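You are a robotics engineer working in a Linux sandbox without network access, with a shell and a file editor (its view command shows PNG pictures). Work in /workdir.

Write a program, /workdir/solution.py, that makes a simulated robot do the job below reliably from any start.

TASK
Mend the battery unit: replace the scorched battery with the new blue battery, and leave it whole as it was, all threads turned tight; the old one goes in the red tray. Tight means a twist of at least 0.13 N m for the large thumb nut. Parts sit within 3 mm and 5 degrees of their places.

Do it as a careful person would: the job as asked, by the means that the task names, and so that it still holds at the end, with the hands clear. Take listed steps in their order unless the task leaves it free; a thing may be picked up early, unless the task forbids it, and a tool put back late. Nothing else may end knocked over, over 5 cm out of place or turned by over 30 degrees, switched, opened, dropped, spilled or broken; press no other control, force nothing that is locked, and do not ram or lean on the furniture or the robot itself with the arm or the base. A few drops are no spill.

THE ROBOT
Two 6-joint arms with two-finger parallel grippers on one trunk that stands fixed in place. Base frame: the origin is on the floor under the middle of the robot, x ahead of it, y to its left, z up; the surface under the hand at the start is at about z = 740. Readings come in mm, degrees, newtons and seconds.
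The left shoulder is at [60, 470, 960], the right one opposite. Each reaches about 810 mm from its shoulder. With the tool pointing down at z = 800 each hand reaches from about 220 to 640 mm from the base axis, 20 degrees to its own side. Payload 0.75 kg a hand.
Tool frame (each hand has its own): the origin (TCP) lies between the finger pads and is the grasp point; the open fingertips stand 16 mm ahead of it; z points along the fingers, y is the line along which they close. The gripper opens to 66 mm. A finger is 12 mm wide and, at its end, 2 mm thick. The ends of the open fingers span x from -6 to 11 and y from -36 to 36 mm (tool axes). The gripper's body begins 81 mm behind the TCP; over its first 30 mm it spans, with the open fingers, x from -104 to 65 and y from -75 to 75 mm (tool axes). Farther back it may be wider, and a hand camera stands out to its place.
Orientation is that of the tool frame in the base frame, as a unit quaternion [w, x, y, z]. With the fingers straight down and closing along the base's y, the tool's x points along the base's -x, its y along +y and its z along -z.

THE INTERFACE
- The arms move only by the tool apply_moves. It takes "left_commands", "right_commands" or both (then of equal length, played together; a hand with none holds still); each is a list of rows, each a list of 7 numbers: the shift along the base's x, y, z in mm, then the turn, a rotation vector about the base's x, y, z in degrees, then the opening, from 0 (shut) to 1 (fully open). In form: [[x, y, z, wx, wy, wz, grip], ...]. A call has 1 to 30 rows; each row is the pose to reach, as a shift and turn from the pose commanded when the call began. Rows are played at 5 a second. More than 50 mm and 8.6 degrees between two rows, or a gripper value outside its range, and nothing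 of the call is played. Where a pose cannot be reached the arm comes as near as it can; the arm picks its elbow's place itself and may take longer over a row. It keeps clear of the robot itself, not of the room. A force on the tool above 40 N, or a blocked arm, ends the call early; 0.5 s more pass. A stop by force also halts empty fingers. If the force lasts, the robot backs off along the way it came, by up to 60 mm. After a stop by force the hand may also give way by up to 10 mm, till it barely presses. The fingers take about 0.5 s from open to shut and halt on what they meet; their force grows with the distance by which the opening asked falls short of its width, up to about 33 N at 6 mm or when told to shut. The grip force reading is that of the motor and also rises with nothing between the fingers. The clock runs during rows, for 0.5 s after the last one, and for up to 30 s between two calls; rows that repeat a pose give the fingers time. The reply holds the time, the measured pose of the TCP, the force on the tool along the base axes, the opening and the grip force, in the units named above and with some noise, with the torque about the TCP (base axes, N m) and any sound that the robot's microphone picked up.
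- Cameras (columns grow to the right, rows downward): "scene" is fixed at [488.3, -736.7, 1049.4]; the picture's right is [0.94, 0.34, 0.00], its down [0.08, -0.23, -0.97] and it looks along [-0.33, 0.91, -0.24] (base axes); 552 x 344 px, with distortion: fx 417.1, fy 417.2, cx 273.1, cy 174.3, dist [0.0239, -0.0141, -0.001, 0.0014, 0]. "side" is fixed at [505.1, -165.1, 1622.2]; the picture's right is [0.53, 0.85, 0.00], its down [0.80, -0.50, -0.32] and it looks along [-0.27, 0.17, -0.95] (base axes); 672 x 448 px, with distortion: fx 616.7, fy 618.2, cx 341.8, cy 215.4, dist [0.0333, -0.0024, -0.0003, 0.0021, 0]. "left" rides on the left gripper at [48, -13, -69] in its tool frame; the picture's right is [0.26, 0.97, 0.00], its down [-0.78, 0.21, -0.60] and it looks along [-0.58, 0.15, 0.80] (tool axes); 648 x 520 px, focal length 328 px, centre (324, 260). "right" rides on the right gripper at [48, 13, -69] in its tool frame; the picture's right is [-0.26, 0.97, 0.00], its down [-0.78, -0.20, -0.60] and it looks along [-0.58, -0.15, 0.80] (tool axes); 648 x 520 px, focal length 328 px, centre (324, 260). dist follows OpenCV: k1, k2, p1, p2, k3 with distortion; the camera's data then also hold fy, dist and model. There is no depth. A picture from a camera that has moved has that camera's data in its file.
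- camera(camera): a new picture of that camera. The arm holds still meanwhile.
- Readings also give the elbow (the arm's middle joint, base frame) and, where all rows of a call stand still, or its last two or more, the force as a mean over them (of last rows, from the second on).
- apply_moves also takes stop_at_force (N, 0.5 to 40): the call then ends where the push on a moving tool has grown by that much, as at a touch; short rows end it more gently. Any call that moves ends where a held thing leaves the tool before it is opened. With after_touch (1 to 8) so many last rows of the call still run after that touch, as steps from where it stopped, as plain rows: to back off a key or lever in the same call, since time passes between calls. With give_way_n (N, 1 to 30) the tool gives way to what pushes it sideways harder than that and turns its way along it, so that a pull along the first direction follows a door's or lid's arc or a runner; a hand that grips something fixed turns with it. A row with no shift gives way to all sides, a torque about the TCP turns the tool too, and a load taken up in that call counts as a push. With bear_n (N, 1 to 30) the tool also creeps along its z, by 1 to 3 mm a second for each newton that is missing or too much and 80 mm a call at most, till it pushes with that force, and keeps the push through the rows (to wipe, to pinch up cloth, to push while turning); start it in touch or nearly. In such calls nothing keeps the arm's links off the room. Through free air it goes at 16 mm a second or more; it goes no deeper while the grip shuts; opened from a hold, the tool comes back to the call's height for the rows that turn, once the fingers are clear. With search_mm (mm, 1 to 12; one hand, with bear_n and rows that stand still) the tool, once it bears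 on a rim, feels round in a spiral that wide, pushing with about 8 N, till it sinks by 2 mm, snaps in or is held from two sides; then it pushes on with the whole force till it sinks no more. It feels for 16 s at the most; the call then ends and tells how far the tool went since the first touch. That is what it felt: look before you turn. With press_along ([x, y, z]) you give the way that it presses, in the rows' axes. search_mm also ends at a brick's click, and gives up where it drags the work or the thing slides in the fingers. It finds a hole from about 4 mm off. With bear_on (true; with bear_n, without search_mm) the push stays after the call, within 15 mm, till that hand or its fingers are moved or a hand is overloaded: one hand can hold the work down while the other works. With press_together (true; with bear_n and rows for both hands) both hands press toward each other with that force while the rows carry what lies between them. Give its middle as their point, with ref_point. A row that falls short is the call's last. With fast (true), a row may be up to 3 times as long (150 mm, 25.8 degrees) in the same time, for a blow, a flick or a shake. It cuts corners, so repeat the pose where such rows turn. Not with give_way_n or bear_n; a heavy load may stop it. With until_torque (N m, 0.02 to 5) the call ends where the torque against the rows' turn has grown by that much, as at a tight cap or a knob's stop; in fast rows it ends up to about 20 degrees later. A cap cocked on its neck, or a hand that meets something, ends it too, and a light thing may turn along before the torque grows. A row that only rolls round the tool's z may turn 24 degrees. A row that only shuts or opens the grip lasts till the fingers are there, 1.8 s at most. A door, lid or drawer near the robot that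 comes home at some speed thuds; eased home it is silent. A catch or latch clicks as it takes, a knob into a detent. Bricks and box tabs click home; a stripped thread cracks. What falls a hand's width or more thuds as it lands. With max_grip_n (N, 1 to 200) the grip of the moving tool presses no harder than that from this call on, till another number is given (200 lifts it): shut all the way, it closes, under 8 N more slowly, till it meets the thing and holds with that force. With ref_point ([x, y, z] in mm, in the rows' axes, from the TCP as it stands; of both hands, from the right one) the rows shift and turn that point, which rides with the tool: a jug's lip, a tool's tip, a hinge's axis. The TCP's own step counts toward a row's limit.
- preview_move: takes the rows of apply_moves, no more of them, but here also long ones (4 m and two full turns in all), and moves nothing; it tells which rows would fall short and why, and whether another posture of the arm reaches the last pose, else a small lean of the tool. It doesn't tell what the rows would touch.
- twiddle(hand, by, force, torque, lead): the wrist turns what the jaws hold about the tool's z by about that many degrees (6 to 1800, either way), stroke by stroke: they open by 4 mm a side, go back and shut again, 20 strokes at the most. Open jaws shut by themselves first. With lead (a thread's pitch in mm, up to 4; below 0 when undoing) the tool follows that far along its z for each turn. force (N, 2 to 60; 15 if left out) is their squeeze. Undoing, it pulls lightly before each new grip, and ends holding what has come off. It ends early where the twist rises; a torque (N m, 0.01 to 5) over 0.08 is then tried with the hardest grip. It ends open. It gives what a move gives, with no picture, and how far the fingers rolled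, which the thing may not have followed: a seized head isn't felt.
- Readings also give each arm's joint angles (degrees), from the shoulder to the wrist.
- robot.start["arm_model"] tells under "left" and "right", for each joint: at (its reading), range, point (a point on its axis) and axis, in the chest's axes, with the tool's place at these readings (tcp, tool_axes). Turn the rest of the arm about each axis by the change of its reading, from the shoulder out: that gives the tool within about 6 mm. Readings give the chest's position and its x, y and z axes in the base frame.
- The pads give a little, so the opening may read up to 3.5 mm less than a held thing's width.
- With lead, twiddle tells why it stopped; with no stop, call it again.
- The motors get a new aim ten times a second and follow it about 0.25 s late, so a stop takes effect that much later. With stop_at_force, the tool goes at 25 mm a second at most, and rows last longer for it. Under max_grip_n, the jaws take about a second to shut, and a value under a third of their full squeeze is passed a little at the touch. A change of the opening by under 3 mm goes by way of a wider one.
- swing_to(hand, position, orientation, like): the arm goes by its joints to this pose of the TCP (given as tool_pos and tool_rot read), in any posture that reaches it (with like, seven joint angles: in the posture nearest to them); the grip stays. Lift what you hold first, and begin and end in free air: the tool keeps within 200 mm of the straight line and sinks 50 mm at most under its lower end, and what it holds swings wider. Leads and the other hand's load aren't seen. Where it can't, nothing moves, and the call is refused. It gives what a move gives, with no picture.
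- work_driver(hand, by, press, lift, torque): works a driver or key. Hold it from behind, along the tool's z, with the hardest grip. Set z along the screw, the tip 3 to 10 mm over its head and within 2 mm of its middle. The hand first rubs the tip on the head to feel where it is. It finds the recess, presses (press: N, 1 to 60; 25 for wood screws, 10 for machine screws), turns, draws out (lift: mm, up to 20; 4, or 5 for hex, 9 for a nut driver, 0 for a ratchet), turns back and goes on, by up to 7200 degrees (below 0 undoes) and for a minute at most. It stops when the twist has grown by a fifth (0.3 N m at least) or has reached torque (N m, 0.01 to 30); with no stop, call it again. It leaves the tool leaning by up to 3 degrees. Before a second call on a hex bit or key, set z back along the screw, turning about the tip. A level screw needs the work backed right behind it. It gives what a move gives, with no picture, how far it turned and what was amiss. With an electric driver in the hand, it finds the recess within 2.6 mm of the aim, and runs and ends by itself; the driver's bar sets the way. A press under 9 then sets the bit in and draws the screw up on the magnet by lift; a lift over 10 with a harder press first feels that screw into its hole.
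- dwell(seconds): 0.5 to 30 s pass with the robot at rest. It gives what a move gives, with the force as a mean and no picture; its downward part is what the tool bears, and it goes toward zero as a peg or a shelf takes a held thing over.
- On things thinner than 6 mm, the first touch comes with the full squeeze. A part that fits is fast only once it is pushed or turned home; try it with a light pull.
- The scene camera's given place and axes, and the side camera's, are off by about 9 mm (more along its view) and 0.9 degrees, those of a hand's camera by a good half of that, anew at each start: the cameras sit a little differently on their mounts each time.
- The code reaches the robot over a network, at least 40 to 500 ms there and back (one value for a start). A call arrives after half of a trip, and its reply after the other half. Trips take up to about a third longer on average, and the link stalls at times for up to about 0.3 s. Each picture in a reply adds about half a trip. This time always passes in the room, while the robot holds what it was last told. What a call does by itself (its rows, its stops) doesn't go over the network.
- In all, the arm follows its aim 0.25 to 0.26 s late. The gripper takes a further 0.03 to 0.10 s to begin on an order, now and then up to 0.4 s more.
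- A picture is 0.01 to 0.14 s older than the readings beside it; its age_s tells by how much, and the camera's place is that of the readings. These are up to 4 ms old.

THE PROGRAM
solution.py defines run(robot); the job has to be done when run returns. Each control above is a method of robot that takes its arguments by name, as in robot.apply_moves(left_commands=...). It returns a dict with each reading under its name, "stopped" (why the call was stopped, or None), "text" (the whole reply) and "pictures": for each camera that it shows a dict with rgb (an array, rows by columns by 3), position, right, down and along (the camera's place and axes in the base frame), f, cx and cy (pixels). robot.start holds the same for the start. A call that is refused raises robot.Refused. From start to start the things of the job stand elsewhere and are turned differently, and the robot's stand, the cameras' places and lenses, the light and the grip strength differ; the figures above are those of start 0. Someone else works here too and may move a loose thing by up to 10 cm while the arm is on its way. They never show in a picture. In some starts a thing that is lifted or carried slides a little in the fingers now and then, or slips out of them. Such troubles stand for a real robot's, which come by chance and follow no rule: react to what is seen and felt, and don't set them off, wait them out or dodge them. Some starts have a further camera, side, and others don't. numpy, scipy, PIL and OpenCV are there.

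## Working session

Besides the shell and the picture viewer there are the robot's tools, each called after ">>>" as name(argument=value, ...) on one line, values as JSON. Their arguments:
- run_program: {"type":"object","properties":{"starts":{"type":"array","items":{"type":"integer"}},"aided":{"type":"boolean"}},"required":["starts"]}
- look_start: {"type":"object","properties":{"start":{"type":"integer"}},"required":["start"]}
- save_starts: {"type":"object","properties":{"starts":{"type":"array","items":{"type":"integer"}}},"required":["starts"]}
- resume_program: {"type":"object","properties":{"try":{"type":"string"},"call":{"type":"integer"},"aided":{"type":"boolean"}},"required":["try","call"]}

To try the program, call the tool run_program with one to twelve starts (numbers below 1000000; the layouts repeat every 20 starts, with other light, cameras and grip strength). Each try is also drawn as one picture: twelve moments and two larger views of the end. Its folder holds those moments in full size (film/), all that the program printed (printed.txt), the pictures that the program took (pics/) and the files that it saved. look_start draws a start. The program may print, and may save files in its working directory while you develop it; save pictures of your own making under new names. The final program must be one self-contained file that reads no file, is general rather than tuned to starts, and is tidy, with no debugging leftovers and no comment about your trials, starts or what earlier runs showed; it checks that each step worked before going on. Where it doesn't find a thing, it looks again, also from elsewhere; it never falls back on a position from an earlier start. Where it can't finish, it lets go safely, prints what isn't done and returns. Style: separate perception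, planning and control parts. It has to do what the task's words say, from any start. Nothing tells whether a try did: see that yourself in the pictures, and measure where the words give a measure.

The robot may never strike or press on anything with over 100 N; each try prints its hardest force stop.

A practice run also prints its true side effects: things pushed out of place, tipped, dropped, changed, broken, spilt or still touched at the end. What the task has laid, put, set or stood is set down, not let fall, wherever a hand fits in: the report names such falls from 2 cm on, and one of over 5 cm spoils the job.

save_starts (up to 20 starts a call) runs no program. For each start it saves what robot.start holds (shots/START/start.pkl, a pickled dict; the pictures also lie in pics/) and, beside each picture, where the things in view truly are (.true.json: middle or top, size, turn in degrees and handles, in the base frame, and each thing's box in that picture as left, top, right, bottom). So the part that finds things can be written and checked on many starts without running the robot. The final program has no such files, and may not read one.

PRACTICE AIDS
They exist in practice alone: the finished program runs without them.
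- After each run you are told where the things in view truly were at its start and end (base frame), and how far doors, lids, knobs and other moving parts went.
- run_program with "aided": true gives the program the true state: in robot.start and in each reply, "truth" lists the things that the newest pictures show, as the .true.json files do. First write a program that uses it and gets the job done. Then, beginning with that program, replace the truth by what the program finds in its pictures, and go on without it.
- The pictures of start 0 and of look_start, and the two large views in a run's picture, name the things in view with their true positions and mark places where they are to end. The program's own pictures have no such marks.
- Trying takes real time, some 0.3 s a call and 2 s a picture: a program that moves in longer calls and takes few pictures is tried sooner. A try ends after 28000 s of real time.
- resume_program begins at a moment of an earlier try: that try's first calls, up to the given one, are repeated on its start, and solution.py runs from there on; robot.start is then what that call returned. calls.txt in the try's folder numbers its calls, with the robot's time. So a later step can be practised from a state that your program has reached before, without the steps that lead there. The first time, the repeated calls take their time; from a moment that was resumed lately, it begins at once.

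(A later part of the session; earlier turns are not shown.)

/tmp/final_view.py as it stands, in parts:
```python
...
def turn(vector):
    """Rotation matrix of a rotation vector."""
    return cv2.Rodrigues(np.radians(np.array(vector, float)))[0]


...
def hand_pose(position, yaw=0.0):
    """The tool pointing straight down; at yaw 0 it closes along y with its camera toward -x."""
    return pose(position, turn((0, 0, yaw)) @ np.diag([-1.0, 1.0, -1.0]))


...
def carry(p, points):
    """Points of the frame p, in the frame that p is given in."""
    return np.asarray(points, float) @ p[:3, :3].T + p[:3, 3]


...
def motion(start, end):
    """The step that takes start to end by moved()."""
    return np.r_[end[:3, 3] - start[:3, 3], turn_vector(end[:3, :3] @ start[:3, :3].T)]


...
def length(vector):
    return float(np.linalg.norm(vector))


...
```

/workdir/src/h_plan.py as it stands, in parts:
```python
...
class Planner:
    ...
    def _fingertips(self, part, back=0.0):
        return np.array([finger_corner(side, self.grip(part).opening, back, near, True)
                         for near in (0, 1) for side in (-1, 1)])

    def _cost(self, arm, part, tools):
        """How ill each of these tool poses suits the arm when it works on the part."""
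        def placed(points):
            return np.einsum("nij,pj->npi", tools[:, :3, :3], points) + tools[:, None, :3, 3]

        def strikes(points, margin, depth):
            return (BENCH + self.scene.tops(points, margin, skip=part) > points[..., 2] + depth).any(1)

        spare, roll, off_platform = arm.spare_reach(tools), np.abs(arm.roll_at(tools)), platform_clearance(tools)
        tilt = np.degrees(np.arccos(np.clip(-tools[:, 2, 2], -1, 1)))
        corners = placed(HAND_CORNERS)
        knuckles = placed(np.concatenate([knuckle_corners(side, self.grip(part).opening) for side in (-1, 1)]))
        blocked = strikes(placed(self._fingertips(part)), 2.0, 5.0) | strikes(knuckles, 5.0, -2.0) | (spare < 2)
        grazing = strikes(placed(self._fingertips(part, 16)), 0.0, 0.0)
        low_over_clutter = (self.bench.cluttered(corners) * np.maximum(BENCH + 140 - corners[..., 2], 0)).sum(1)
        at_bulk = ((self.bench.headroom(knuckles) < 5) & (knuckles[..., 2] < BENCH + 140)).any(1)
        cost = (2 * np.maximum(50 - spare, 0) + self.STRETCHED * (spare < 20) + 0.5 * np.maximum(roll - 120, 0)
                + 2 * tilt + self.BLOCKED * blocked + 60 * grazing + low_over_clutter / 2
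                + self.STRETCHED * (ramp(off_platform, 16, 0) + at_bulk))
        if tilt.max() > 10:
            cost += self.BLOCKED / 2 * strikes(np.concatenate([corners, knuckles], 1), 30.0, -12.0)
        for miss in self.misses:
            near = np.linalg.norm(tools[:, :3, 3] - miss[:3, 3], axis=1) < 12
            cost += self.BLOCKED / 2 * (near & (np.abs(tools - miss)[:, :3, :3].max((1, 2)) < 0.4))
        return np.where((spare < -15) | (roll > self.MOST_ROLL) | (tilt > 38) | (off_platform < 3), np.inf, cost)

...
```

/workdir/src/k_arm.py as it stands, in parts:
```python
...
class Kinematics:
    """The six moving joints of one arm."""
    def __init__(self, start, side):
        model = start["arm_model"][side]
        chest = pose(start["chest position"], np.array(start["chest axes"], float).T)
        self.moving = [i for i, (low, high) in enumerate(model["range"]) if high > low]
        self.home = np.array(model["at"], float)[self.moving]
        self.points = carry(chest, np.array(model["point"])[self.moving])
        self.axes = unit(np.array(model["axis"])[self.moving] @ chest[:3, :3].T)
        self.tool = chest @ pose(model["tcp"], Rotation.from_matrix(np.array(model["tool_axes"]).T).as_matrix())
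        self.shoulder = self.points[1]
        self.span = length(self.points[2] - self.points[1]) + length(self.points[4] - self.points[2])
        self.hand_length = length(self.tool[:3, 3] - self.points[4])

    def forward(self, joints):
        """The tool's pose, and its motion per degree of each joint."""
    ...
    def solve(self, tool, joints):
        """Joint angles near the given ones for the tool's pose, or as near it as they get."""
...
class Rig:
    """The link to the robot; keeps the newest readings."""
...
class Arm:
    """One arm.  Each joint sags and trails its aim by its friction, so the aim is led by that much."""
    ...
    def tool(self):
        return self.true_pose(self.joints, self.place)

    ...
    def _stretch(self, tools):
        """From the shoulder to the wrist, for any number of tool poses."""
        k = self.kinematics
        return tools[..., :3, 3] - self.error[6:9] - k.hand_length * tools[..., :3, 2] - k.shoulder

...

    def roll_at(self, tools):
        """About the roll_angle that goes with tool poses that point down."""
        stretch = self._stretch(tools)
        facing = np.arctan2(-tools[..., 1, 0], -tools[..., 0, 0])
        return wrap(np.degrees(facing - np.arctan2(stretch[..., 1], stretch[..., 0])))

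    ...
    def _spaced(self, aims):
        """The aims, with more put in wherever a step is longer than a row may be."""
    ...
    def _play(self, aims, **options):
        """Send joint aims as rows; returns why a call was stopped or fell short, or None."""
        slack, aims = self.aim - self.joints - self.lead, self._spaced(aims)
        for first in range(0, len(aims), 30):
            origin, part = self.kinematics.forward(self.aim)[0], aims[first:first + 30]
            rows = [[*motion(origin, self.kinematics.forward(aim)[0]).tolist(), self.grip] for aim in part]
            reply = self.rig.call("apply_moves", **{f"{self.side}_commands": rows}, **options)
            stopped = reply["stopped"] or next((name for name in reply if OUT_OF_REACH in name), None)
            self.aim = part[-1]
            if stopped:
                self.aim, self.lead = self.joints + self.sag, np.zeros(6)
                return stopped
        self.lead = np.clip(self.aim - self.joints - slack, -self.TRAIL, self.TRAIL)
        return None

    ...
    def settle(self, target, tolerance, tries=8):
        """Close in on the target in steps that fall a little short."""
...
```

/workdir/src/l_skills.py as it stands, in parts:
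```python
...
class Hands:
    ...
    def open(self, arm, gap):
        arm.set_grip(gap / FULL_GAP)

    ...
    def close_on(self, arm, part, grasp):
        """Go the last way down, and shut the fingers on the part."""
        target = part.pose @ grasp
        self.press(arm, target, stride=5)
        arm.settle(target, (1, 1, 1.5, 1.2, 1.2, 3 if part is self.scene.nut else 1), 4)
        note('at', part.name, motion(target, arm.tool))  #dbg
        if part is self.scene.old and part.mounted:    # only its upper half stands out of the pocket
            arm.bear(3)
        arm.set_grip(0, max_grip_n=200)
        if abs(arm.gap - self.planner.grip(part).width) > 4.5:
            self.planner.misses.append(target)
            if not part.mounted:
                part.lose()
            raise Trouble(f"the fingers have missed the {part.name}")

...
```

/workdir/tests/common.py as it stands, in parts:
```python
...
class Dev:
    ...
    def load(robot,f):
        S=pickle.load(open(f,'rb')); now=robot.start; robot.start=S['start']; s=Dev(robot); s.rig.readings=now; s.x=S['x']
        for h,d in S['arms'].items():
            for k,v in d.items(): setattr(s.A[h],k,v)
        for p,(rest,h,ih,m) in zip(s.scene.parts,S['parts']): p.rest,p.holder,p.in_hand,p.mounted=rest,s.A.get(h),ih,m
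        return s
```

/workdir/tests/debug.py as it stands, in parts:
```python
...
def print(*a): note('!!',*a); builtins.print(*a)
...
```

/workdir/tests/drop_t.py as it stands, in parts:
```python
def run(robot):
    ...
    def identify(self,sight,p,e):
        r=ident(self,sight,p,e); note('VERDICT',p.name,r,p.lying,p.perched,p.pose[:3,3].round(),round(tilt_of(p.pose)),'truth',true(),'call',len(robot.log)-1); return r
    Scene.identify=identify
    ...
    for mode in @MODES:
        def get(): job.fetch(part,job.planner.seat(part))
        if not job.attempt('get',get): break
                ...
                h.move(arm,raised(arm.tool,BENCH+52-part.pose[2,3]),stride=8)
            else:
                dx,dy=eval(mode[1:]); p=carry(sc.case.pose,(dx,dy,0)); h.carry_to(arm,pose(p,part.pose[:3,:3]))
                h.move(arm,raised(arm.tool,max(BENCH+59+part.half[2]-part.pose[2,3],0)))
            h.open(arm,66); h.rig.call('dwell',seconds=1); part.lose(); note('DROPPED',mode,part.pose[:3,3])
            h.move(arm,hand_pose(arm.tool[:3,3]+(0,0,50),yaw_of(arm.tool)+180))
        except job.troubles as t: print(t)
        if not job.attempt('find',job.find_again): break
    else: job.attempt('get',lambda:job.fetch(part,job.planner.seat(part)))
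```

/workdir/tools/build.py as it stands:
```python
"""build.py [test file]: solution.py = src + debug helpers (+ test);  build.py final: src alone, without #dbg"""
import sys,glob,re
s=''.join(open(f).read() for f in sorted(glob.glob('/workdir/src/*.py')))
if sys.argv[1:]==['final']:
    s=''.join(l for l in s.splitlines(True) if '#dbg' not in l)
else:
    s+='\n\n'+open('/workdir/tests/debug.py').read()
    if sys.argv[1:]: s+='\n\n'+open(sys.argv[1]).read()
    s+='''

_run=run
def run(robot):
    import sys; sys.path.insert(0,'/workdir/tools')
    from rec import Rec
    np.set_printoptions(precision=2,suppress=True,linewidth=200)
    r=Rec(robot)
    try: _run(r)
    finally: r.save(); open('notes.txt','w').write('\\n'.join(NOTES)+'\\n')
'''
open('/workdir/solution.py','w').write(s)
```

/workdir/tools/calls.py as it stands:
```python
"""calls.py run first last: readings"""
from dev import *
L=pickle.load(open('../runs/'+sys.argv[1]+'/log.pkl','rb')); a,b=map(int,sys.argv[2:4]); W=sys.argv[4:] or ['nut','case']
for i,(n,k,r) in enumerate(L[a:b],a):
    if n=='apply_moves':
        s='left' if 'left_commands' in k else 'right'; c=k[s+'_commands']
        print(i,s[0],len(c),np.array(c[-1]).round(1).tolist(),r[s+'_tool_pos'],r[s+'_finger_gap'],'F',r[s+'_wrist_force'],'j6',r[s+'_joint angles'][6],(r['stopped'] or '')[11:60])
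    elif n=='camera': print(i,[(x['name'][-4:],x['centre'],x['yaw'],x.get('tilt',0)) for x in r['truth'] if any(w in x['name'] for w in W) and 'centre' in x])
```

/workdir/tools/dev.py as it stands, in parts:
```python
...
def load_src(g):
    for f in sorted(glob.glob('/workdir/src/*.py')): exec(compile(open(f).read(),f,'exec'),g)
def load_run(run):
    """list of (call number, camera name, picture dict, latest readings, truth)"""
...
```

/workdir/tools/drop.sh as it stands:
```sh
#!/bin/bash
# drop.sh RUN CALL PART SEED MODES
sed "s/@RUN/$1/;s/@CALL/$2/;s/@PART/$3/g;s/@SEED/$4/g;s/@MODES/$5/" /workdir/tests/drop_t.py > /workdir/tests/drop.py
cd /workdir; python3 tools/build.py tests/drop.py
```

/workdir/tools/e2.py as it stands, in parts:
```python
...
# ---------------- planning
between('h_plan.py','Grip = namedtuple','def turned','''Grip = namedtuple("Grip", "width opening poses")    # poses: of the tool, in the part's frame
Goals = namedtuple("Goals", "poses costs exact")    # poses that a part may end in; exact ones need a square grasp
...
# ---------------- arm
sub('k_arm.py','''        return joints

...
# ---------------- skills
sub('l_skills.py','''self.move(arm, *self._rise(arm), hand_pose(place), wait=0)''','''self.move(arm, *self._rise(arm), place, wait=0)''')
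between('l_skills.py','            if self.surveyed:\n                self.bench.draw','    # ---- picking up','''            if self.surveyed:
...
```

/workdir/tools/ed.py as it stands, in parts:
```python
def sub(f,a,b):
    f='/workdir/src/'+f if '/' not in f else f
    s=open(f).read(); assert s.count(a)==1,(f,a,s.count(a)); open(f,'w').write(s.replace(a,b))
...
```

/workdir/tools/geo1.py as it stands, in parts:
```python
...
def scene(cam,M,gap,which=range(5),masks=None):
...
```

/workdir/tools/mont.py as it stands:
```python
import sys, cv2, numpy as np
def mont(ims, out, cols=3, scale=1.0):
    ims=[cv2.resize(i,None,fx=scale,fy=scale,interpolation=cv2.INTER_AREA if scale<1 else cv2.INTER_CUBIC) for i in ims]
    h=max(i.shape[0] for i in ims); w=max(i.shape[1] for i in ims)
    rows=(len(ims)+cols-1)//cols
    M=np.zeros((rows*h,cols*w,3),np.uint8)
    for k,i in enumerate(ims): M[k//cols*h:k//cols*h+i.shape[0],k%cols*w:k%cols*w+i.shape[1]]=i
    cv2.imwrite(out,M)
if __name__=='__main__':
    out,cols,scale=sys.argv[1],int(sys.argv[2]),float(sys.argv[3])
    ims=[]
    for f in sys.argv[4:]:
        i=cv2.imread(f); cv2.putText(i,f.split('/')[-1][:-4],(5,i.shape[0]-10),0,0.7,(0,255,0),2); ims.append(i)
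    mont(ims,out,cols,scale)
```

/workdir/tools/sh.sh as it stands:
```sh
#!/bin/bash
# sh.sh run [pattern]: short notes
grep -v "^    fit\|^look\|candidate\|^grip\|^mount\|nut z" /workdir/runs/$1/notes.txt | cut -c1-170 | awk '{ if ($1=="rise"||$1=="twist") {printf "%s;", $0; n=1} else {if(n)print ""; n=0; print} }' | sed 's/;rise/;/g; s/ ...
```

```bash
cd /workdir/tools && python3 calls.py 056_start28 207 240 nut 2>&1 | cut -c1-190; grep -n "in hand\|^at\|down" ../runs/056_start28/notes.txt | sed -n 24,34p
```

```text
207 [(' nut', [430.0, 22.0, 746.0], -105.0, 0)]
208 l 19 [16.8, -12.2, -0.2, -0.4, -1.4, 45.5, 0.7] [433.1, 25.2, 811.8] 44.0 F [-3.2, 3.4, 3.6] j6 49.8 
209 [(' nut', [430.0, 22.0, 746.0], -105.0, 0)]
210 l 15 [-2.6, -2.4, 4.6, 0.1, -9.1, 9.5, 0.7] [431.3, 22.0, 817.4] 44.0 F [0.9, -1.4, 4.0] j6 64.9 
211 [(' nut', [430.0, 22.0, 746.0], -105.0, 0)]
212 l 10 [-4.8, 12.9, -39.8, -4.3, 24.6, 0.5, 0.7] [423.8, 32.4, 780.5] 44.0 F [-5.3, 5.4, 7.8] j6 53.2 
213 [(' nut', [430.0, 22.0, 746.0], -105.0, 0)]
214 l 11 [8.6, -8.6, -5.2, -1.2, -1.2, 0.5, 0.7] [427.2, 28.0, 778.6] 44.0 F [-3.6, 4.0, 9.8] j6 52.8 
215 l 1 [0.0, 0.0, 0.0, 0.0, -0.0, 0.0, 0.7] [427.3, 27.9, 778.4] 44.0 F [-2.4, 1.7, 11.1] j6 52.7 
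216 l 5 [5.5, -0.8, -21.6, -0.3, -0.5, 1.5, 0.7] [430.8, 24.0, 775.4] 44.0 F [7.7, -8.9, 15.4] j6 51.6 
217 l 5 [2.8, 2.1, -19.8, 0.5, 0.3, 1.5, 0.7] [432.2, 21.4, 773.8] 44.0 F [8.3, -9.1, 19.9] j6 51.4 
218 l 5 [1.7, 3.8, -18.8, 0.9, 0.7, 1.5, 0.7] [431.7, 21.1, 771.1] 44.2 F [6.3, -6.2, 23.5] j6 50.3 
219 l 5 [2.1, 4.3, -17.1, 1.1, 0.6, 1.6, 0.7] [431.9, 21.0, 770.8] 44.5 F [2.9, -3.5, 29.7] j6 50.3 
220 l 1 [0.0, 0.0, 0.0, -0.0, 0.0, -0.0, 0.0] [433.8, 33.0, 754.8] 21.4 F [2.8, -3.3, 20.9] j6 55.1 
221 l 10 [2.1, 9.8, 7.1, 1.9, 1.4, 5.6, 0.0] [432.0, 39.4, 754.7] 21.2 F [11.5, -14.0, 12.1] j6 59.8 
222 l 13 [0.9, 7.9, 28.9, 1.5, 1.0, 5.3, 0.0] [425.9, 58.8, 755.3] 21.2 F [14.5, -14.4, -3.8] j6 64.6 
223 [(' nut', [422.0, 57.0, 747.0], -89.0, 5)]
224 l 30 [-13.5, 15.5, 21.7, 1.7, -6.6, -146.6, 0.0] [415.4, 80.5, 774.0] 21.2 F [9.6, -12.7, -5.9] j6 -60.1 
225 l 30 [-112.9, 103.3, -98.4, 57.9, 41.9, -34.4, 0.0] [368.0, 111.1, 761.9] 21.2 F [-1.5, 2.2, 0.8] j6 -94.4 row 14 (left hand): the force on the tool passed 
226 l 1 [0.0, 0.0, 0.0, 0.0, 0.0, 0.0, 0.0] [368.1, 111.0, 761.9] 21.2 F [-1.1, 2.6, 0.4] j6 -94.4 
227 l 10 [0.2, -0.8, 21.2, -0.5, -0.2, 0.0, 0.0] [367.9, 111.7, 774.4] 21.2 F [6.8, -11.7, -6.7] j6 -95.1 
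228 l 9 [-0.8, 1.8, 21.5, 0.4, 0.1, 0.0, 0.0] [367.3, 112.7, 795.6] 21.2 F [6.2, -9.5, -7.1] j6 -96.2 
229 [(' nut', [364.0, 117.0, 785.0], 87.0, 27)]
230 l 17 [-92.6, -39.8, -13.1, -23.2, -0.7, -2.1, 0.0] [277.5, 73.7, 795.2] 21.2 F [-3.0, 9.7, 1.7] j6 -83.7 
231 [(' nut', [275.0, 74.0, 785.0], 87.0, 3)]
232 l 9 [1.0, -1.2, -30.4, -0.1, -0.1, -0.1, 0.0] [278.0, 72.3, 768.9] 21.2 F [-3.0, 6.5, 3.3] j6 -82.4 
233 l 1 [0.0, 0.0, 0.0, 0.0, 0.0, -0.0, 0.0] [278.1, 72.1, 768.9] 21.2 F [-3.2, 6.2, 2.6] j6 -82.4 
234 l 11 [-2.6, 1.3, -23.1, 0.4, 0.0, -0.2, 0.0] [278.1, 72.0, 768.9] 21.2 F [-2.3, 5.9, 3.4] j6 -82.4 
235 l 1 [0.0, 0.0, 0.0, 0.0, -0.0, 0.0, 0.0] [278.1, 71.9, 768.8] 21.2 F [-2.2, 6.1, 1.7] j6 -82.4 
236 l 10 [0.9, -2.7, 22.4, -0.9, -0.3, 0.0, 0.0] [278.4, 72.5, 780.0] 21.2 F [3.4, -5.2, -7.4] j6 -82.6 
237 l 7 [0.1, 1.3, 8.0, 0.1, -0.1, 0.3, 0.0] [278.6, 72.5, 788.0] 21.2 F [2.9, -6.2, -5.8] j6 -83.1 
238 [(' nut', [276.0, 72.0, 778.0], 87.0, 3)]
239 l 14 [-5.7, -126.3, -10.4, 1.0, 0.4, 0.3, 0.0] [275.4, -55.0, 786.7] 21.2 F [-5.9, 18.9, 1.6] j6 -85.8 
297:in hand [-0.69  0.61 11.08] [14.16 -3.18] 21.20
305:in hand [-1.09  0.25 11.11] [14.16 -3.17] 21.20
313:down thumb nut 11.99 11.99
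318:in hand [-0.88  0.08 11.17] [14.15 -3.16] 21.20
326:down thumb nut 9.39 9.38
345:at thumb nut [-0.43 -0.71 -1.29 -0.13 -0.03  0.03]
350:in hand [ 0.47  0.01 11.82] [ 0.03 -0.07] 21.20
373:at thumb nut [-0.38 -0.1  -0.91 -0.19  0.32  0.16]
380:in hand [ 1.61  0.15 11.61] [0.16 0.07] 22.80
407:at thumb nut [ 0.71  0.11 -0.01 -0.05  0.24  0.14]
412:in hand [ 1.44  0.06 12.48] [ 0.17 -0.1 ] 22.70
```

```bash
cd /workdir/tools && cat afterstop.py | head -30; python3 - <<'E'
from dev import *
L,P=load_run('../runs/056_start28')
for i in (214,216,217,219,221,224,225,232):
    n,k,r=L[i]
    print(i,n,r['stopped'],[(x,r[x]) for x in r if 'reach' in x or 'short' in x])
    print('   ',[l for l in r['text'].split('\n') if not l.startswith(('left_','right_','time','chest'))])
E
```

```text
from dev import *
load_src(globals())
from scipy.optimize import least_squares
def fit(run,h,model):
    L=pickle.load(open(run+'/log.pkl','rb')); k=Kinematics(pickle.load(open(model+'/log.pkl','rb'))[0][2],h)
    J=lambda r:np.array(r[h+'_joint angles'])[k.moving]
    S=[i for i,(n,kw,r) in enumerate(L) if r.get('stopped') and n=='apply_moves']
    for s,e in zip(S,S[1:]+[len(L)]):
        q0=J(L[s][2]); P0=k.forward(q0)[0]
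        C=[(kw,r) for n,kw,r in L[s+1:e] if n=='apply_moves' and h+'_commands' in kw]
        if len(C)<3: continue
        def leads(x):
            P=moved(P0,x); return np.array([k.solve(P:=moved(P,np.array(kw[h+'_commands'][-1][:6])),J(r))-J(r) for kw,r in C])
        res=lambda x:np.r_[((leads(x)-Arm.SAG)/[.2,1,.6,.2,.4,.4]).ravel(),x[:3]*.02,x[3:]*.1]
        o=least_squares(res,np.zeros(6),loss='soft_l1',max_nfev=10,jac=lambda x:np.stack([(res(x+.05*e)-res(x))/.05 for e in np.eye(6)],1))
        print(run,s,len(C),L[s][2]['stopped'][:200]); print('  offset',o.x,'joint',k.solve(moved(P0,o.x),q0)-q0,' sag would be',motion(P0,k.forward(q0+Arm.SAG)[0]),'F',L[s][2][h+'_wrist_force'])
        print('  resid sd',(leads(o.x)-Arm.SAG).std(0),'before',(leads(o.x*0)-Arm.SAG).std(0))
fit('runs/018_start0','left','runs/016_start0')
for r,h in (('014_start0','left'),('012_start0','left'),('012_start5','left'),('011_start0','left'),('010_start0','left'),('013_start0','left'),('013_start5','left')): fit('runs/'+r,h,'runs/'+r)
214 apply_moves None [('left hand out of reach, approached as far as the arm can', 'row 4 (row 4: joint 2 at its end (1 is at the shoulder); short by 5.0 mm and 0.0 degrees)')]
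    ['left hand out of reach, approached as far as the arm can: row 4 (row 4: joint 2 at its end (1 is at the shoulder); short by 5.0 mm and 0.0 degrees)', "left joints allow a turn about the tool's z of: [220.0, -120.0]"]
216 apply_moves None [('left hand out of reach, approached as far as the arm can', 'row 1 (row 1: joint 2 at its end (1 is at the shoulder); short by 12.0 mm and 1.0 degrees)')]
    ['left hand out of reach, approached as far as the arm can: row 1 (row 1: joint 2 at its end (1 is at the shoulder); short by 12.0 mm and 1.0 degrees)', "left joints allow a turn about the tool's z of: [220.0, -120.0]"]
217 apply_moves None [('left hand out of reach, approached as far as the arm can', 'row 1 (row 1: joint 2 at its end (1 is at the shoulder); short by 11.0 mm and 1.0 degrees)')]
    ['left hand out of reach, approached as far as the arm can: row 1 (row 1: joint 2 at its end (1 is at the shoulder); short by 11.0 mm and 1.0 degrees)', "left joints allow a turn about the tool's z of: [220.0, -120.0]"]
219 apply_moves None [('left hand out of reach, approached as far as the arm can', 'row 1 (row 1: joint 2 at its end (1 is at the shoulder); short by 9.0 mm and 1.0 degrees)')]
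    ['left hand out of reach, approached as far as the arm can: row 1 (row 1: joint 2 at its end (1 is at the shoulder); short by 9.0 mm and 1.0 degrees)', "left joints allow a turn about the tool's z of: [230.0, -120.0]"]
221 apply_moves None []
    ["left joints allow a turn about the tool's z of: [230.0, -110.0]"]
224 apply_moves None []
    ["left joints allow a turn about the tool's z of: [110.0, -230.0]"]
225 apply_moves stopped in row 14 (left hand): the force on the tool passed its limit at 40 N (the readings are from after the stop); the commanded pose is now the measured one []
    ["left joints allow a turn about the tool's z of: [80.0, -270.0]", 'stops so far: 1, the hardest at 40 N', 'stopped in row 14 (left hand): the force on the tool passed its limit at 40 N (the readings are from after the stop); the commanded pose is now the measured one']
232 apply_moves None [('left hand out of reach, approached as far as the arm can', "row 5 (row 5: the arm would meet the robot's body; short by 4.0 mm and 0.0 degrees)")]
    ["left hand out of reach, approached as far as the arm can: row 5 (row 5: the arm would meet the robot's body; short by 4.0 mm and 0.0 degrees)", "left joints allow a turn about the tool's z of: [90.0, 0.0]", 'stops so far: 1, the hardest at 40 N']
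```

```bash
cd /workdir/tools && python3 - <<'E'
from dev import *
load_src(globals())
L,P=load_run('../runs/048_start28')
st=L[0][2]
for s in ('left','right'):
    m=st['arm_model'][s]; print(m['range'],m['at'])
k=Kinematics(st,'left'); print(k.points,k.axes,k.span,k.hand_length)
class R: pass
for r in (540,560,570,580,590,600,610):
  for z in (755,762,800):
    t=hand_pose(np.array([k.shoulder[0]+r*.7,k.shoulder[1]-r*.714,z])); q=k.solve(t,k.home.copy()); w=t[:3,3]-k.hand_length*t[:3,2]-k.shoulder
    print(r,z,'spare %.0f'%(k.span-length(w)),q.round(1),w[2].round())
L,P=load_run('../runs/056_start28')
for i in (212,214,216,217,219,220,221): print(L[i][2]['left_joint angles'])
E
```

```text
[[-175.0, 175.0], [-104.0, 70.0], [0.0, 0.0], [2.0, 178.0], [-175.0, 175.0], [-105.0, 126.0], [-175.0, 175.0]] [61.56, 25.27, 0.0, 49.54, -0.02, 106.17, 61.38]
[[-175.0, 175.0], [-104.0, 70.0], [0.0, 0.0], [2.0, 178.0], [-175.0, 175.0], [-105.0, 126.0], [-175.0, 175.0]] [50.44, 7.54, 0.0, 80.63, -0.11, 92.68, 50.2]
[[  60.19  469.99  912.  ]
 [  60.19  469.99  960.  ]
 [ 146.76  309.97 1205.9 ]
 [ 238.63  140.25 1258.2 ]
 [ 284.61   55.34 1284.4 ]
 [ 283.81   56.94 1179.7 ]] [[ 0.    0.   -1.  ]
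 [ 0.88  0.48  0.  ]
 [ 0.88  0.48  0.  ]
 [-0.46  0.85 -0.26]
 [ 0.88  0.48  0.  ]
 [ 0.01 -0.02  1.  ]] 605.8859120841587 199.72969233560246
540 755 spare 66 [45.5 52.7 65.1  0.  62.3 45.5] -5.0
540 762 spare 66 [45.5 51.9 65.1  0.  63.  45.5] 2.0
540 800 spare 64 [45.5 48.2 64.5  0.  67.3 45.5] 40.0
560 755 spare 46 [45.5 57.1 56.   0.  66.9 45.5] -5.0
560 762 spare 46 [45.5 56.4 56.1  0.  67.6 45.5] 2.0
560 800 spare 45 [45.5 52.9 55.4  0.  71.8 45.5] 40.0
570 755 spare 36 [45.5 59.7 50.8  0.  69.5 45.5] -5.0
570 762 spare 36 [45.5 59.  50.8  0.  70.2 45.5] 2.0
570 800 spare 35 [45.5 55.6 50.   0.  74.4 45.5] 40.0
580 755 spare 26 [45.5 62.7 44.8  0.  72.6 45.5] -5.0
580 762 spare 26 [45.5 62.  44.8  0.  73.3 45.5] 2.0
580 800 spare 25 [45.5 58.7 43.9  0.  77.5 45.5] 40.0
590 755 spare 16 [45.5 66.3 37.4  0.  76.3 45.5] -5.0
590 762 spare 16 [45.5 65.6 37.5  0.  77.  45.5] 2.0
590 800 spare 15 [45.5 62.5 36.3  0.  81.2 45.5] 40.0
600 755 spare 6 [45.5 71.4 27.1  0.  81.5 45.5] -5.0
600 762 spare 6 [45.5 70.7 27.1  0.  82.2 45.5] 2.0
600 800 spare 5 [45.5 68.1 25.2  0.  86.8 45.5] 40.0
610 755 spare -4 [45.5 77.4 14.9  0.  87.1 45.5] -5.0
610 762 spare -4 [45.5 80.6  8.   0.  91.7 45.5] 2.0
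610 800 spare -5 [45.5 78.1  8.   0.  96.3 45.5] 40.0
[46.2, 68.2, 0.0, 30.0, 11.8, 90.7, 53.2]
[46.1, 69.7, 0.0, 27.2, 12.1, 90.9, 52.8]
[46.1, 68.8, 0.0, 29.5, 12.3, 87.5, 51.6]
[46.1, 68.6, 0.0, 30.2, 12.6, 86.1, 51.4]
[46.0, 67.5, 0.0, 33.1, 12.9, 83.6, 50.3]
[45.1, 68.3, 0.0, 34.5, 12.7, 83.2, 55.1]
[44.7, 67.4, 0.0, 36.6, 12.9, 83.1, 59.8]
```

```bash
cd /workdir && python3 - <<'E'
import sys; sys.path.insert(0,'tools')
from ed import *
sub('k_arm.py','''        self.points = carry(chest''','''        self.lowest, self.highest = np.array(model["range"], float)[self.moving].T
        self.points = carry(chest''')
sub('k_arm.py','''        self.span = length(self.points[2] - self.points[1]) + length(self.points[4] - self.points[2])
''','''        upper_arm, self.forearm = self.points[2] - self.shoulder, length(self.points[4] - self.points[2])
        self.span = length(upper_arm) + self.forearm
        lowered = turn(self.axes[1] * (self.highest[1] - self.home[1])) @ upper_arm
        self.lowest_elbow = np.array([length(lowered[:2]), lowered[2]])    # outward and up from the shoulder
''')
sub('k_arm.py','''    def roll_at(self, tools):
''','''    def shoulder_spent(self, tools):
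        """Whether the shoulder would have to lower the arm beyond its end."""
        k, stretch = self.kinematics, self._stretch(tools)
        outward, up = np.linalg.norm(stretch[..., :2], axis=-1) - k.lowest_elbow[0], stretch[..., 2] - k.lowest_elbow[1]
        return (np.hypot(outward, up) > k.forearm) & (up < 0)

    def roll_at(self, tools):
''')
sub('k_arm.py','''        slack, aims = self.aim - self.joints - self.lead, self._spaced(aims)
        for first in range(0, len(aims), 30):
            origin, part = self.kinematics.forward(self.aim)[0], aims[first:first + 30]
            rows = [[*motion(origin, self.kinematics.forward(aim)[0]).tolist(), self.grip] for aim in part]
''','''        k, slack = self.kinematics, self.aim - self.joints - self.lead
        aims = self._spaced([np.clip(aim, k.lowest + 0.5, k.highest - 0.5) for aim in aims])
        for first in range(0, len(aims), 30):
            origin, part = k.forward(self.aim)[0], aims[first:first + 30]
            rows = [[*motion(origin, k.forward(aim)[0]).tolist(), self.grip] for aim in part]
''')
sub('h_plan.py','''        blocked = strikes(placed(self._fingertips(part)), 2.0, 5.0) | strikes(knuckles, 5.0, -2.0) | (spare < 2)
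''','''        blocked = (strikes(placed(self._fingertips(part)), 2.0, 5.0) | strikes(knuckles, 5.0, -2.0)
                   | (spare < 2) | arm.shoulder_spent(tools))
''')
sub('l_skills.py','''        arm.settle(target, (1, 1, 1.5, 1.2, 1.2, 3 if part is self.scene.nut else 1), 4)
''','''        if arm.tool[2, 3] < target[2, 3] + 9:    # else a finger has landed on something
            arm.settle(target, (1, 1, 1.5, 1.2, 1.2, 3 if part is self.scene.nut else 1), 4)
''')
E
cd tools; python3 - <<'E'
from dev import *
load_src(globals())
import glob
class Rb: pass
L=pickle.load(open('../runs/048_start28/log.pkl','rb')); rb=Rb(); rb.start=L[0][2]
a=Arm(Rig(rb),'left'); k=a.kinematics; print(k.lowest_elbow,k.forearm)
for r in (570,580,590,595,600):
  print(r,[(bool(a.shoulder_spent(t:=hand_pose(np.array([k.shoulder[0]+r*.7,k.shoulder[1]-r*.714,z])))),k.solve(t,k.home.copy())[1].round(1).item()) for z in (725,755,800,850)])
# highest joint 2 and other joints in the normal runs
for f in sorted(glob.glob('../runs/04[678]*/log.pkl'))+sorted(glob.glob('../runs/0[23]*_start[49]/log.pkl'))+sorted(glob.glob('../runs/0[23]*_start11/log.pkl')):
    L=pickle.load(open(f,'rb')); J=np.array([r[s+'_joint angles'] for n,kw,r in L if 'left_joint angles' in r for s in ('left','right')])
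    print(f[8:-8],J[:,1].max(),J[:,3].min(),J[:,5].max(),abs(J[:,6]).max(),sum(any('out of reach' in x for x in r) for n,kw,r in L),end=' | ')
E
```

```text
[302.31  46.66] 299.9997055890269
570 [(False, 63.0), (False, 59.7), (False, 55.6), (False, 52.3)]
580 [(False, 66.0), (False, 62.7), (False, 58.7), (False, 55.8)]
590 [(False, 69.6), (False, 66.3), (False, 62.5), (False, 60.3)]
595 [(True, 72.0), (False, 68.6), (False, 64.9), (False, 63.6)]
600 [(True, 75.0), (True, 71.4), (False, 68.1), (False, 70.3)]
046_start24 62.2 26.7 106.8 165.3 0 | 046_start29 66.1 26.4 106.6 165.4 0 | 046_start31 65.4 23.3 107.0 165.4 0 | 046_start8 54.7 47.8 106.4 165.5 0 | 047_start12 51.9 47.8 106.4 165.4 0 | 047_start13 56.4 47.7 106.6 165.4 0 | 047_start16 49.3 48.2 106.3 165.5 0 | 047_start6 53.8 38.0 110.6 167.9 0 | 047_start7 53.8 47.5 106.5 175.4 1 | 047_start8 55.8 47.8 106.5 165.4 0 | 048_start22 62.3 33.4 106.6 165.3 0 | 048_start23 46.5 47.1 106.9 165.4 0 | 048_start25 49.9 48.2 106.1 165.5 0 | 048_start26 53.5 48.2 106.0 165.8 0 | 048_start27 55.2 47.4 106.7 165.3 0 | 048_start28 54.4 47.1 106.9 165.3 0 | 022_start4 69.1 13.5 112.5 165.3 0 | 023_start4 63.2 25.8 106.4 165.0 0 | 028_start9 67.2 24.2 106.7 165.2 0 | 038_start9 70.3 14.4 99.4 143.3 0 | 028_start11 66.9 24.2 107.2 165.4 0 | 039_start11 60.0 13.6 110.7 131.9 4 | 
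```

```bash
cd /workdir && sed -i "s/def get(): job.fetch(part,job.planner.seat(part))/def get(): job.fetch(part,job.planner.tray() if part is sc.old else job.planner.seat(part))/; s/else: job.attempt('get',lambda:job.fetch(part,job.planner.seat(part)))/else: job.attempt('get',job.discard_old if part is sc.old else get); note('IN TRAY',sc.in_tray(sc.old))/; s/note('VERDICT',p.name,r,/note('VERDICT',p.name,r,self.in_tray(p),/" tests/drop_t.py && tools/drop.sh 048_start28 108 old 1 "['u-34,-122','u0,-95','u-34,-140','u-80,-180','u0,-34','u-10,-50','u25,-180']"
```

```text
(no output)
```

>>> resume_program(try="048_start28", call=108, aided=true)

```text
start 28: the program ran to its end; ended at 790 s after 201 calls; force stops 0; side effects: none; picture: runs/057_start28/film.png
truly, at the start (base frame, mm): blue battery middle [365.0, -6.0, 763.0], turned -90.0 degrees; blue battery middle [335.0, 160.0, 749.0], turned -28.0 degrees; yellow clamp bar middle [365.0, -40.0, 778.0], turned -90.0 degrees; large thumb nut middle [365.0, -40.0, 789.0], turned -90.0 degrees; scorched battery middle [365.0, -74.0, 763.0], turned -90.0 degrees; red tray top [331.0, -219.0, 744.0], turned -76.0 degrees; red tray middle [331.0, -219.0, 753.0], turned -76.0 degrees; battery unit case middle [365.0, -40.0, 765.0], turned -90.0 degrees; insulating tape middle [495.0, 40.0, 749.0], turned -90.0 degrees; parts bin middle [590.0, -100.0, 802.0], turned -90.0 degrees; red plug middle [401.0, -410.0, 746.0], turned -90.0 degrees; pencil middle [585.0, -245.0, 744.0], turned 8.0 degrees; red lead middle [315.0, -460.0, 743.0]
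truly, at the end (base frame, mm): blue battery middle [364.0, -6.0, 763.0], turned -90.0 degrees; blue battery middle [335.0, 160.0, 749.0], turned -28.0 degrees; yellow clamp bar middle [296.0, -369.0, 745.0], turned -180.0 degrees; large thumb nut middle [275.0, -129.0, 746.0], turned -42.0 degrees; scorched battery middle [333.0, -212.0, 753.0], turned 104.0 degrees; red tray top [332.0, -213.0, 744.0], turned -77.0 degrees; red tray middle [332.0, -213.0, 753.0], turned -77.0 degrees; battery unit case middle [364.0, -40.0, 765.0], turned -90.0 degrees; red plug middle [401.0, -410.0, 746.0], turned -90.0 degrees; pencil middle [585.0, -245.0, 744.0], turned 8.0 degrees; red lead middle [315.0, -460.0, 743.0]; parts bin middle [590.0, -100.0, 802.0], turned -90.0 degrees; insulating tape middle [495.0, 40.0, 749.0], turned -90.0 degrees; red plug middle [401.0, -510.0, 746.0], turned -90.0 degrees; used adapter board middle [645.0, -85.0, 748.0], turned -104.0 degrees; used adapter board middle [678.0, -120.0, 748.0], turned -82.0 degrees
truly, parts that move: cell tester's contact clip turns from 0 (shut) to 100 (open) degrees: -0 at the start, -0 to -0 on the way, -0 at the end; tester's TEST key slides from 0 (shut) to 2 (open) mm: -0 at the start, -0 to -0 on the way, -0 at the end
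```

```bash
cd /workdir && tools/sh.sh 057_start28 | grep -v "^at \|^in hand\|^down\|identify\|^take\|^    nut" | head -120
```

```text
== get 0 call 0
fetch scorched battery 0 right False 19 roll 126.00 tilt 0.00
DROPPED u-34,-122 [ 338.1  -161.7   810.38]
== find 0 call 20
inspect right scorched battery [ 341.95 -150.19  749.5 ] call 29
VERDICT scorched battery True False 90 False [ 340. -147.  758.] 0 truth ([334.0, -146.0, 758.0] 90) call 29
== get 0 call 29
fetch scorched battery 90 right False 19 roll 126.00 tilt 0.00
DROPPED u0,-95 [ 368.38 -135.96  819.52]
== find 0 call 45
inspect right scorched battery [ 360.75 -137.91  773.1 ] call 54
VERDICT scorched battery True False 90 False [ 368. -137.  758.] 0 truth ([363.0, -137.0, 758.0] 90) call 54
== get 0 call 54
fetch scorched battery 90 right False 20 roll 128.00 tilt 0.00
DROPPED u-34,-140 [ 336.18 -178.4   819.72]
== find 0 call 73
inspect right scorched battery [ 353.37 -226.34  749.5 ] call 82
VERDICT scorched battery True True 180 False [ 355. -228.  754.] 0 truth ([350.0, -227.0, 753.0] 180) call 82
== get 0 call 82
fetch scorched battery 180 right False 9 roll -56.00 tilt 0.00
DROPPED u-80,-180 [ 290.05 -216.82  810.05]
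== find 0 call 97
inspect right scorched battery [ 340.28 -218.15  749.5 ] call 105
VERDICT scorched battery True True 180 False [ 342. -220.  754.] 0 truth ([337.0, -219.0, 753.0] 180) call 105
== get 0 call 105
fetch scorched battery 180 right False 4 roll -7.00 tilt 0.00
DROPPED u0,-34 [368.08 -75.05 807.88]
== find 0 call 120
inspect right scorched battery [362.87 -74.75 773.1 ] call 128
VERDICT scorched battery True False 180 True [368. -74. 774.] 1 truth ([362.0, -74.0, 773.0] 180) call 128
== get 0 call 128
fetch scorched battery 180 right False 39 roll 161.00 tilt 0.83
DROPPED u-10,-50 [360.56 -88.66 811.81]
== find 0 call 147
inspect right scorched battery [348.23 -80.1  773.1 ] call 156
VERDICT scorched battery True False 180 True [350. -80. 773.] 4 truth ([344.0, -80.0, 773.0] 175) call 156
== get 0 call 156
fetch scorched battery 180 right False 34 roll 139.00 tilt 4.29
DROPPED u25,-180 [ 395.61 -217.52  811.49]
== find 0 call 171
inspect right scorched battery [ 319.03 -215.17  749.5 ] call 180
VERDICT scorched battery True True 180 False [ 319. -217.  754.] 0 truth ([315.0, -216.0, 753.0] 180) call 180
== get 0 call 180
fetch scorched battery 180 right False 5 roll 8.00 tilt 0.00
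IN TRAY True
```

```bash
cd /workdir && python3 tools/build.py && wc -l solution.py && python3 -c "import ast;ast.parse(open('solution.py').read())" && ls src tools && cat tools/build.py
```

```text
2592 solution.py
src:
a_geometry.py
b_shapes.py
c_view.py
d_fit.py
e_models.py
f_scene.py
h_plan.py
k_arm.py
l_skills.py
m_thread.py
n_job.py

tools:
__pycache__
afterstop.py
at.py
build.py
calls.py
crop.py
dev.py
drift.py
drift2.py
drop.sh
ds.py
e2.py
ed.py
fingers0.py
fingers1.py
geo1.py
geo2.py
kin.py
last.sh
lead.py
mont.py
mover.py
ne.py
nh.py
nsweep.py
nt.py
nutset.py
nv.py
ortho.py
ov.py
pk.py
rec.py
refilter.py
res.sh
sh.sh
slips.py
sysid.py
sysid2.py
sysid3.py
sysid4.py
t1.py
t2.py
t3.py
torq.py
tr.py
truecmd.py
truth.py
"""build.py [test file]: solution.py = src + debug helpers (+ test);  build.py final: src alone, without #dbg"""
import sys,glob,re
s=''.join(open(f).read() for f in sorted(glob.glob('/workdir/src/*.py')))
if sys.argv[1:]==['final']:
    s=''.join(l for l in s.splitlines(True) if '#dbg' not in l)
else:
    s+='\n\n'+open('/workdir/tests/debug.py').read()
    if sys.argv[1:]: s+='\n\n'+open(sys.argv[1]).read()
    s+='''

_run=run
def run(robot):
    import sys; sys.path.insert(0,'/workdir/tools')
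    from rec import Rec
    np.set_printoptions(precision=2,suppress=True,linewidth=200)
    r=Rec(robot)
    try: _run(r)
    finally: r.save(); open('notes.txt','w').write('\\n'.join(NOTES)+'\\n')
'''
open('/workdir/solution.py','w').write(s)
```

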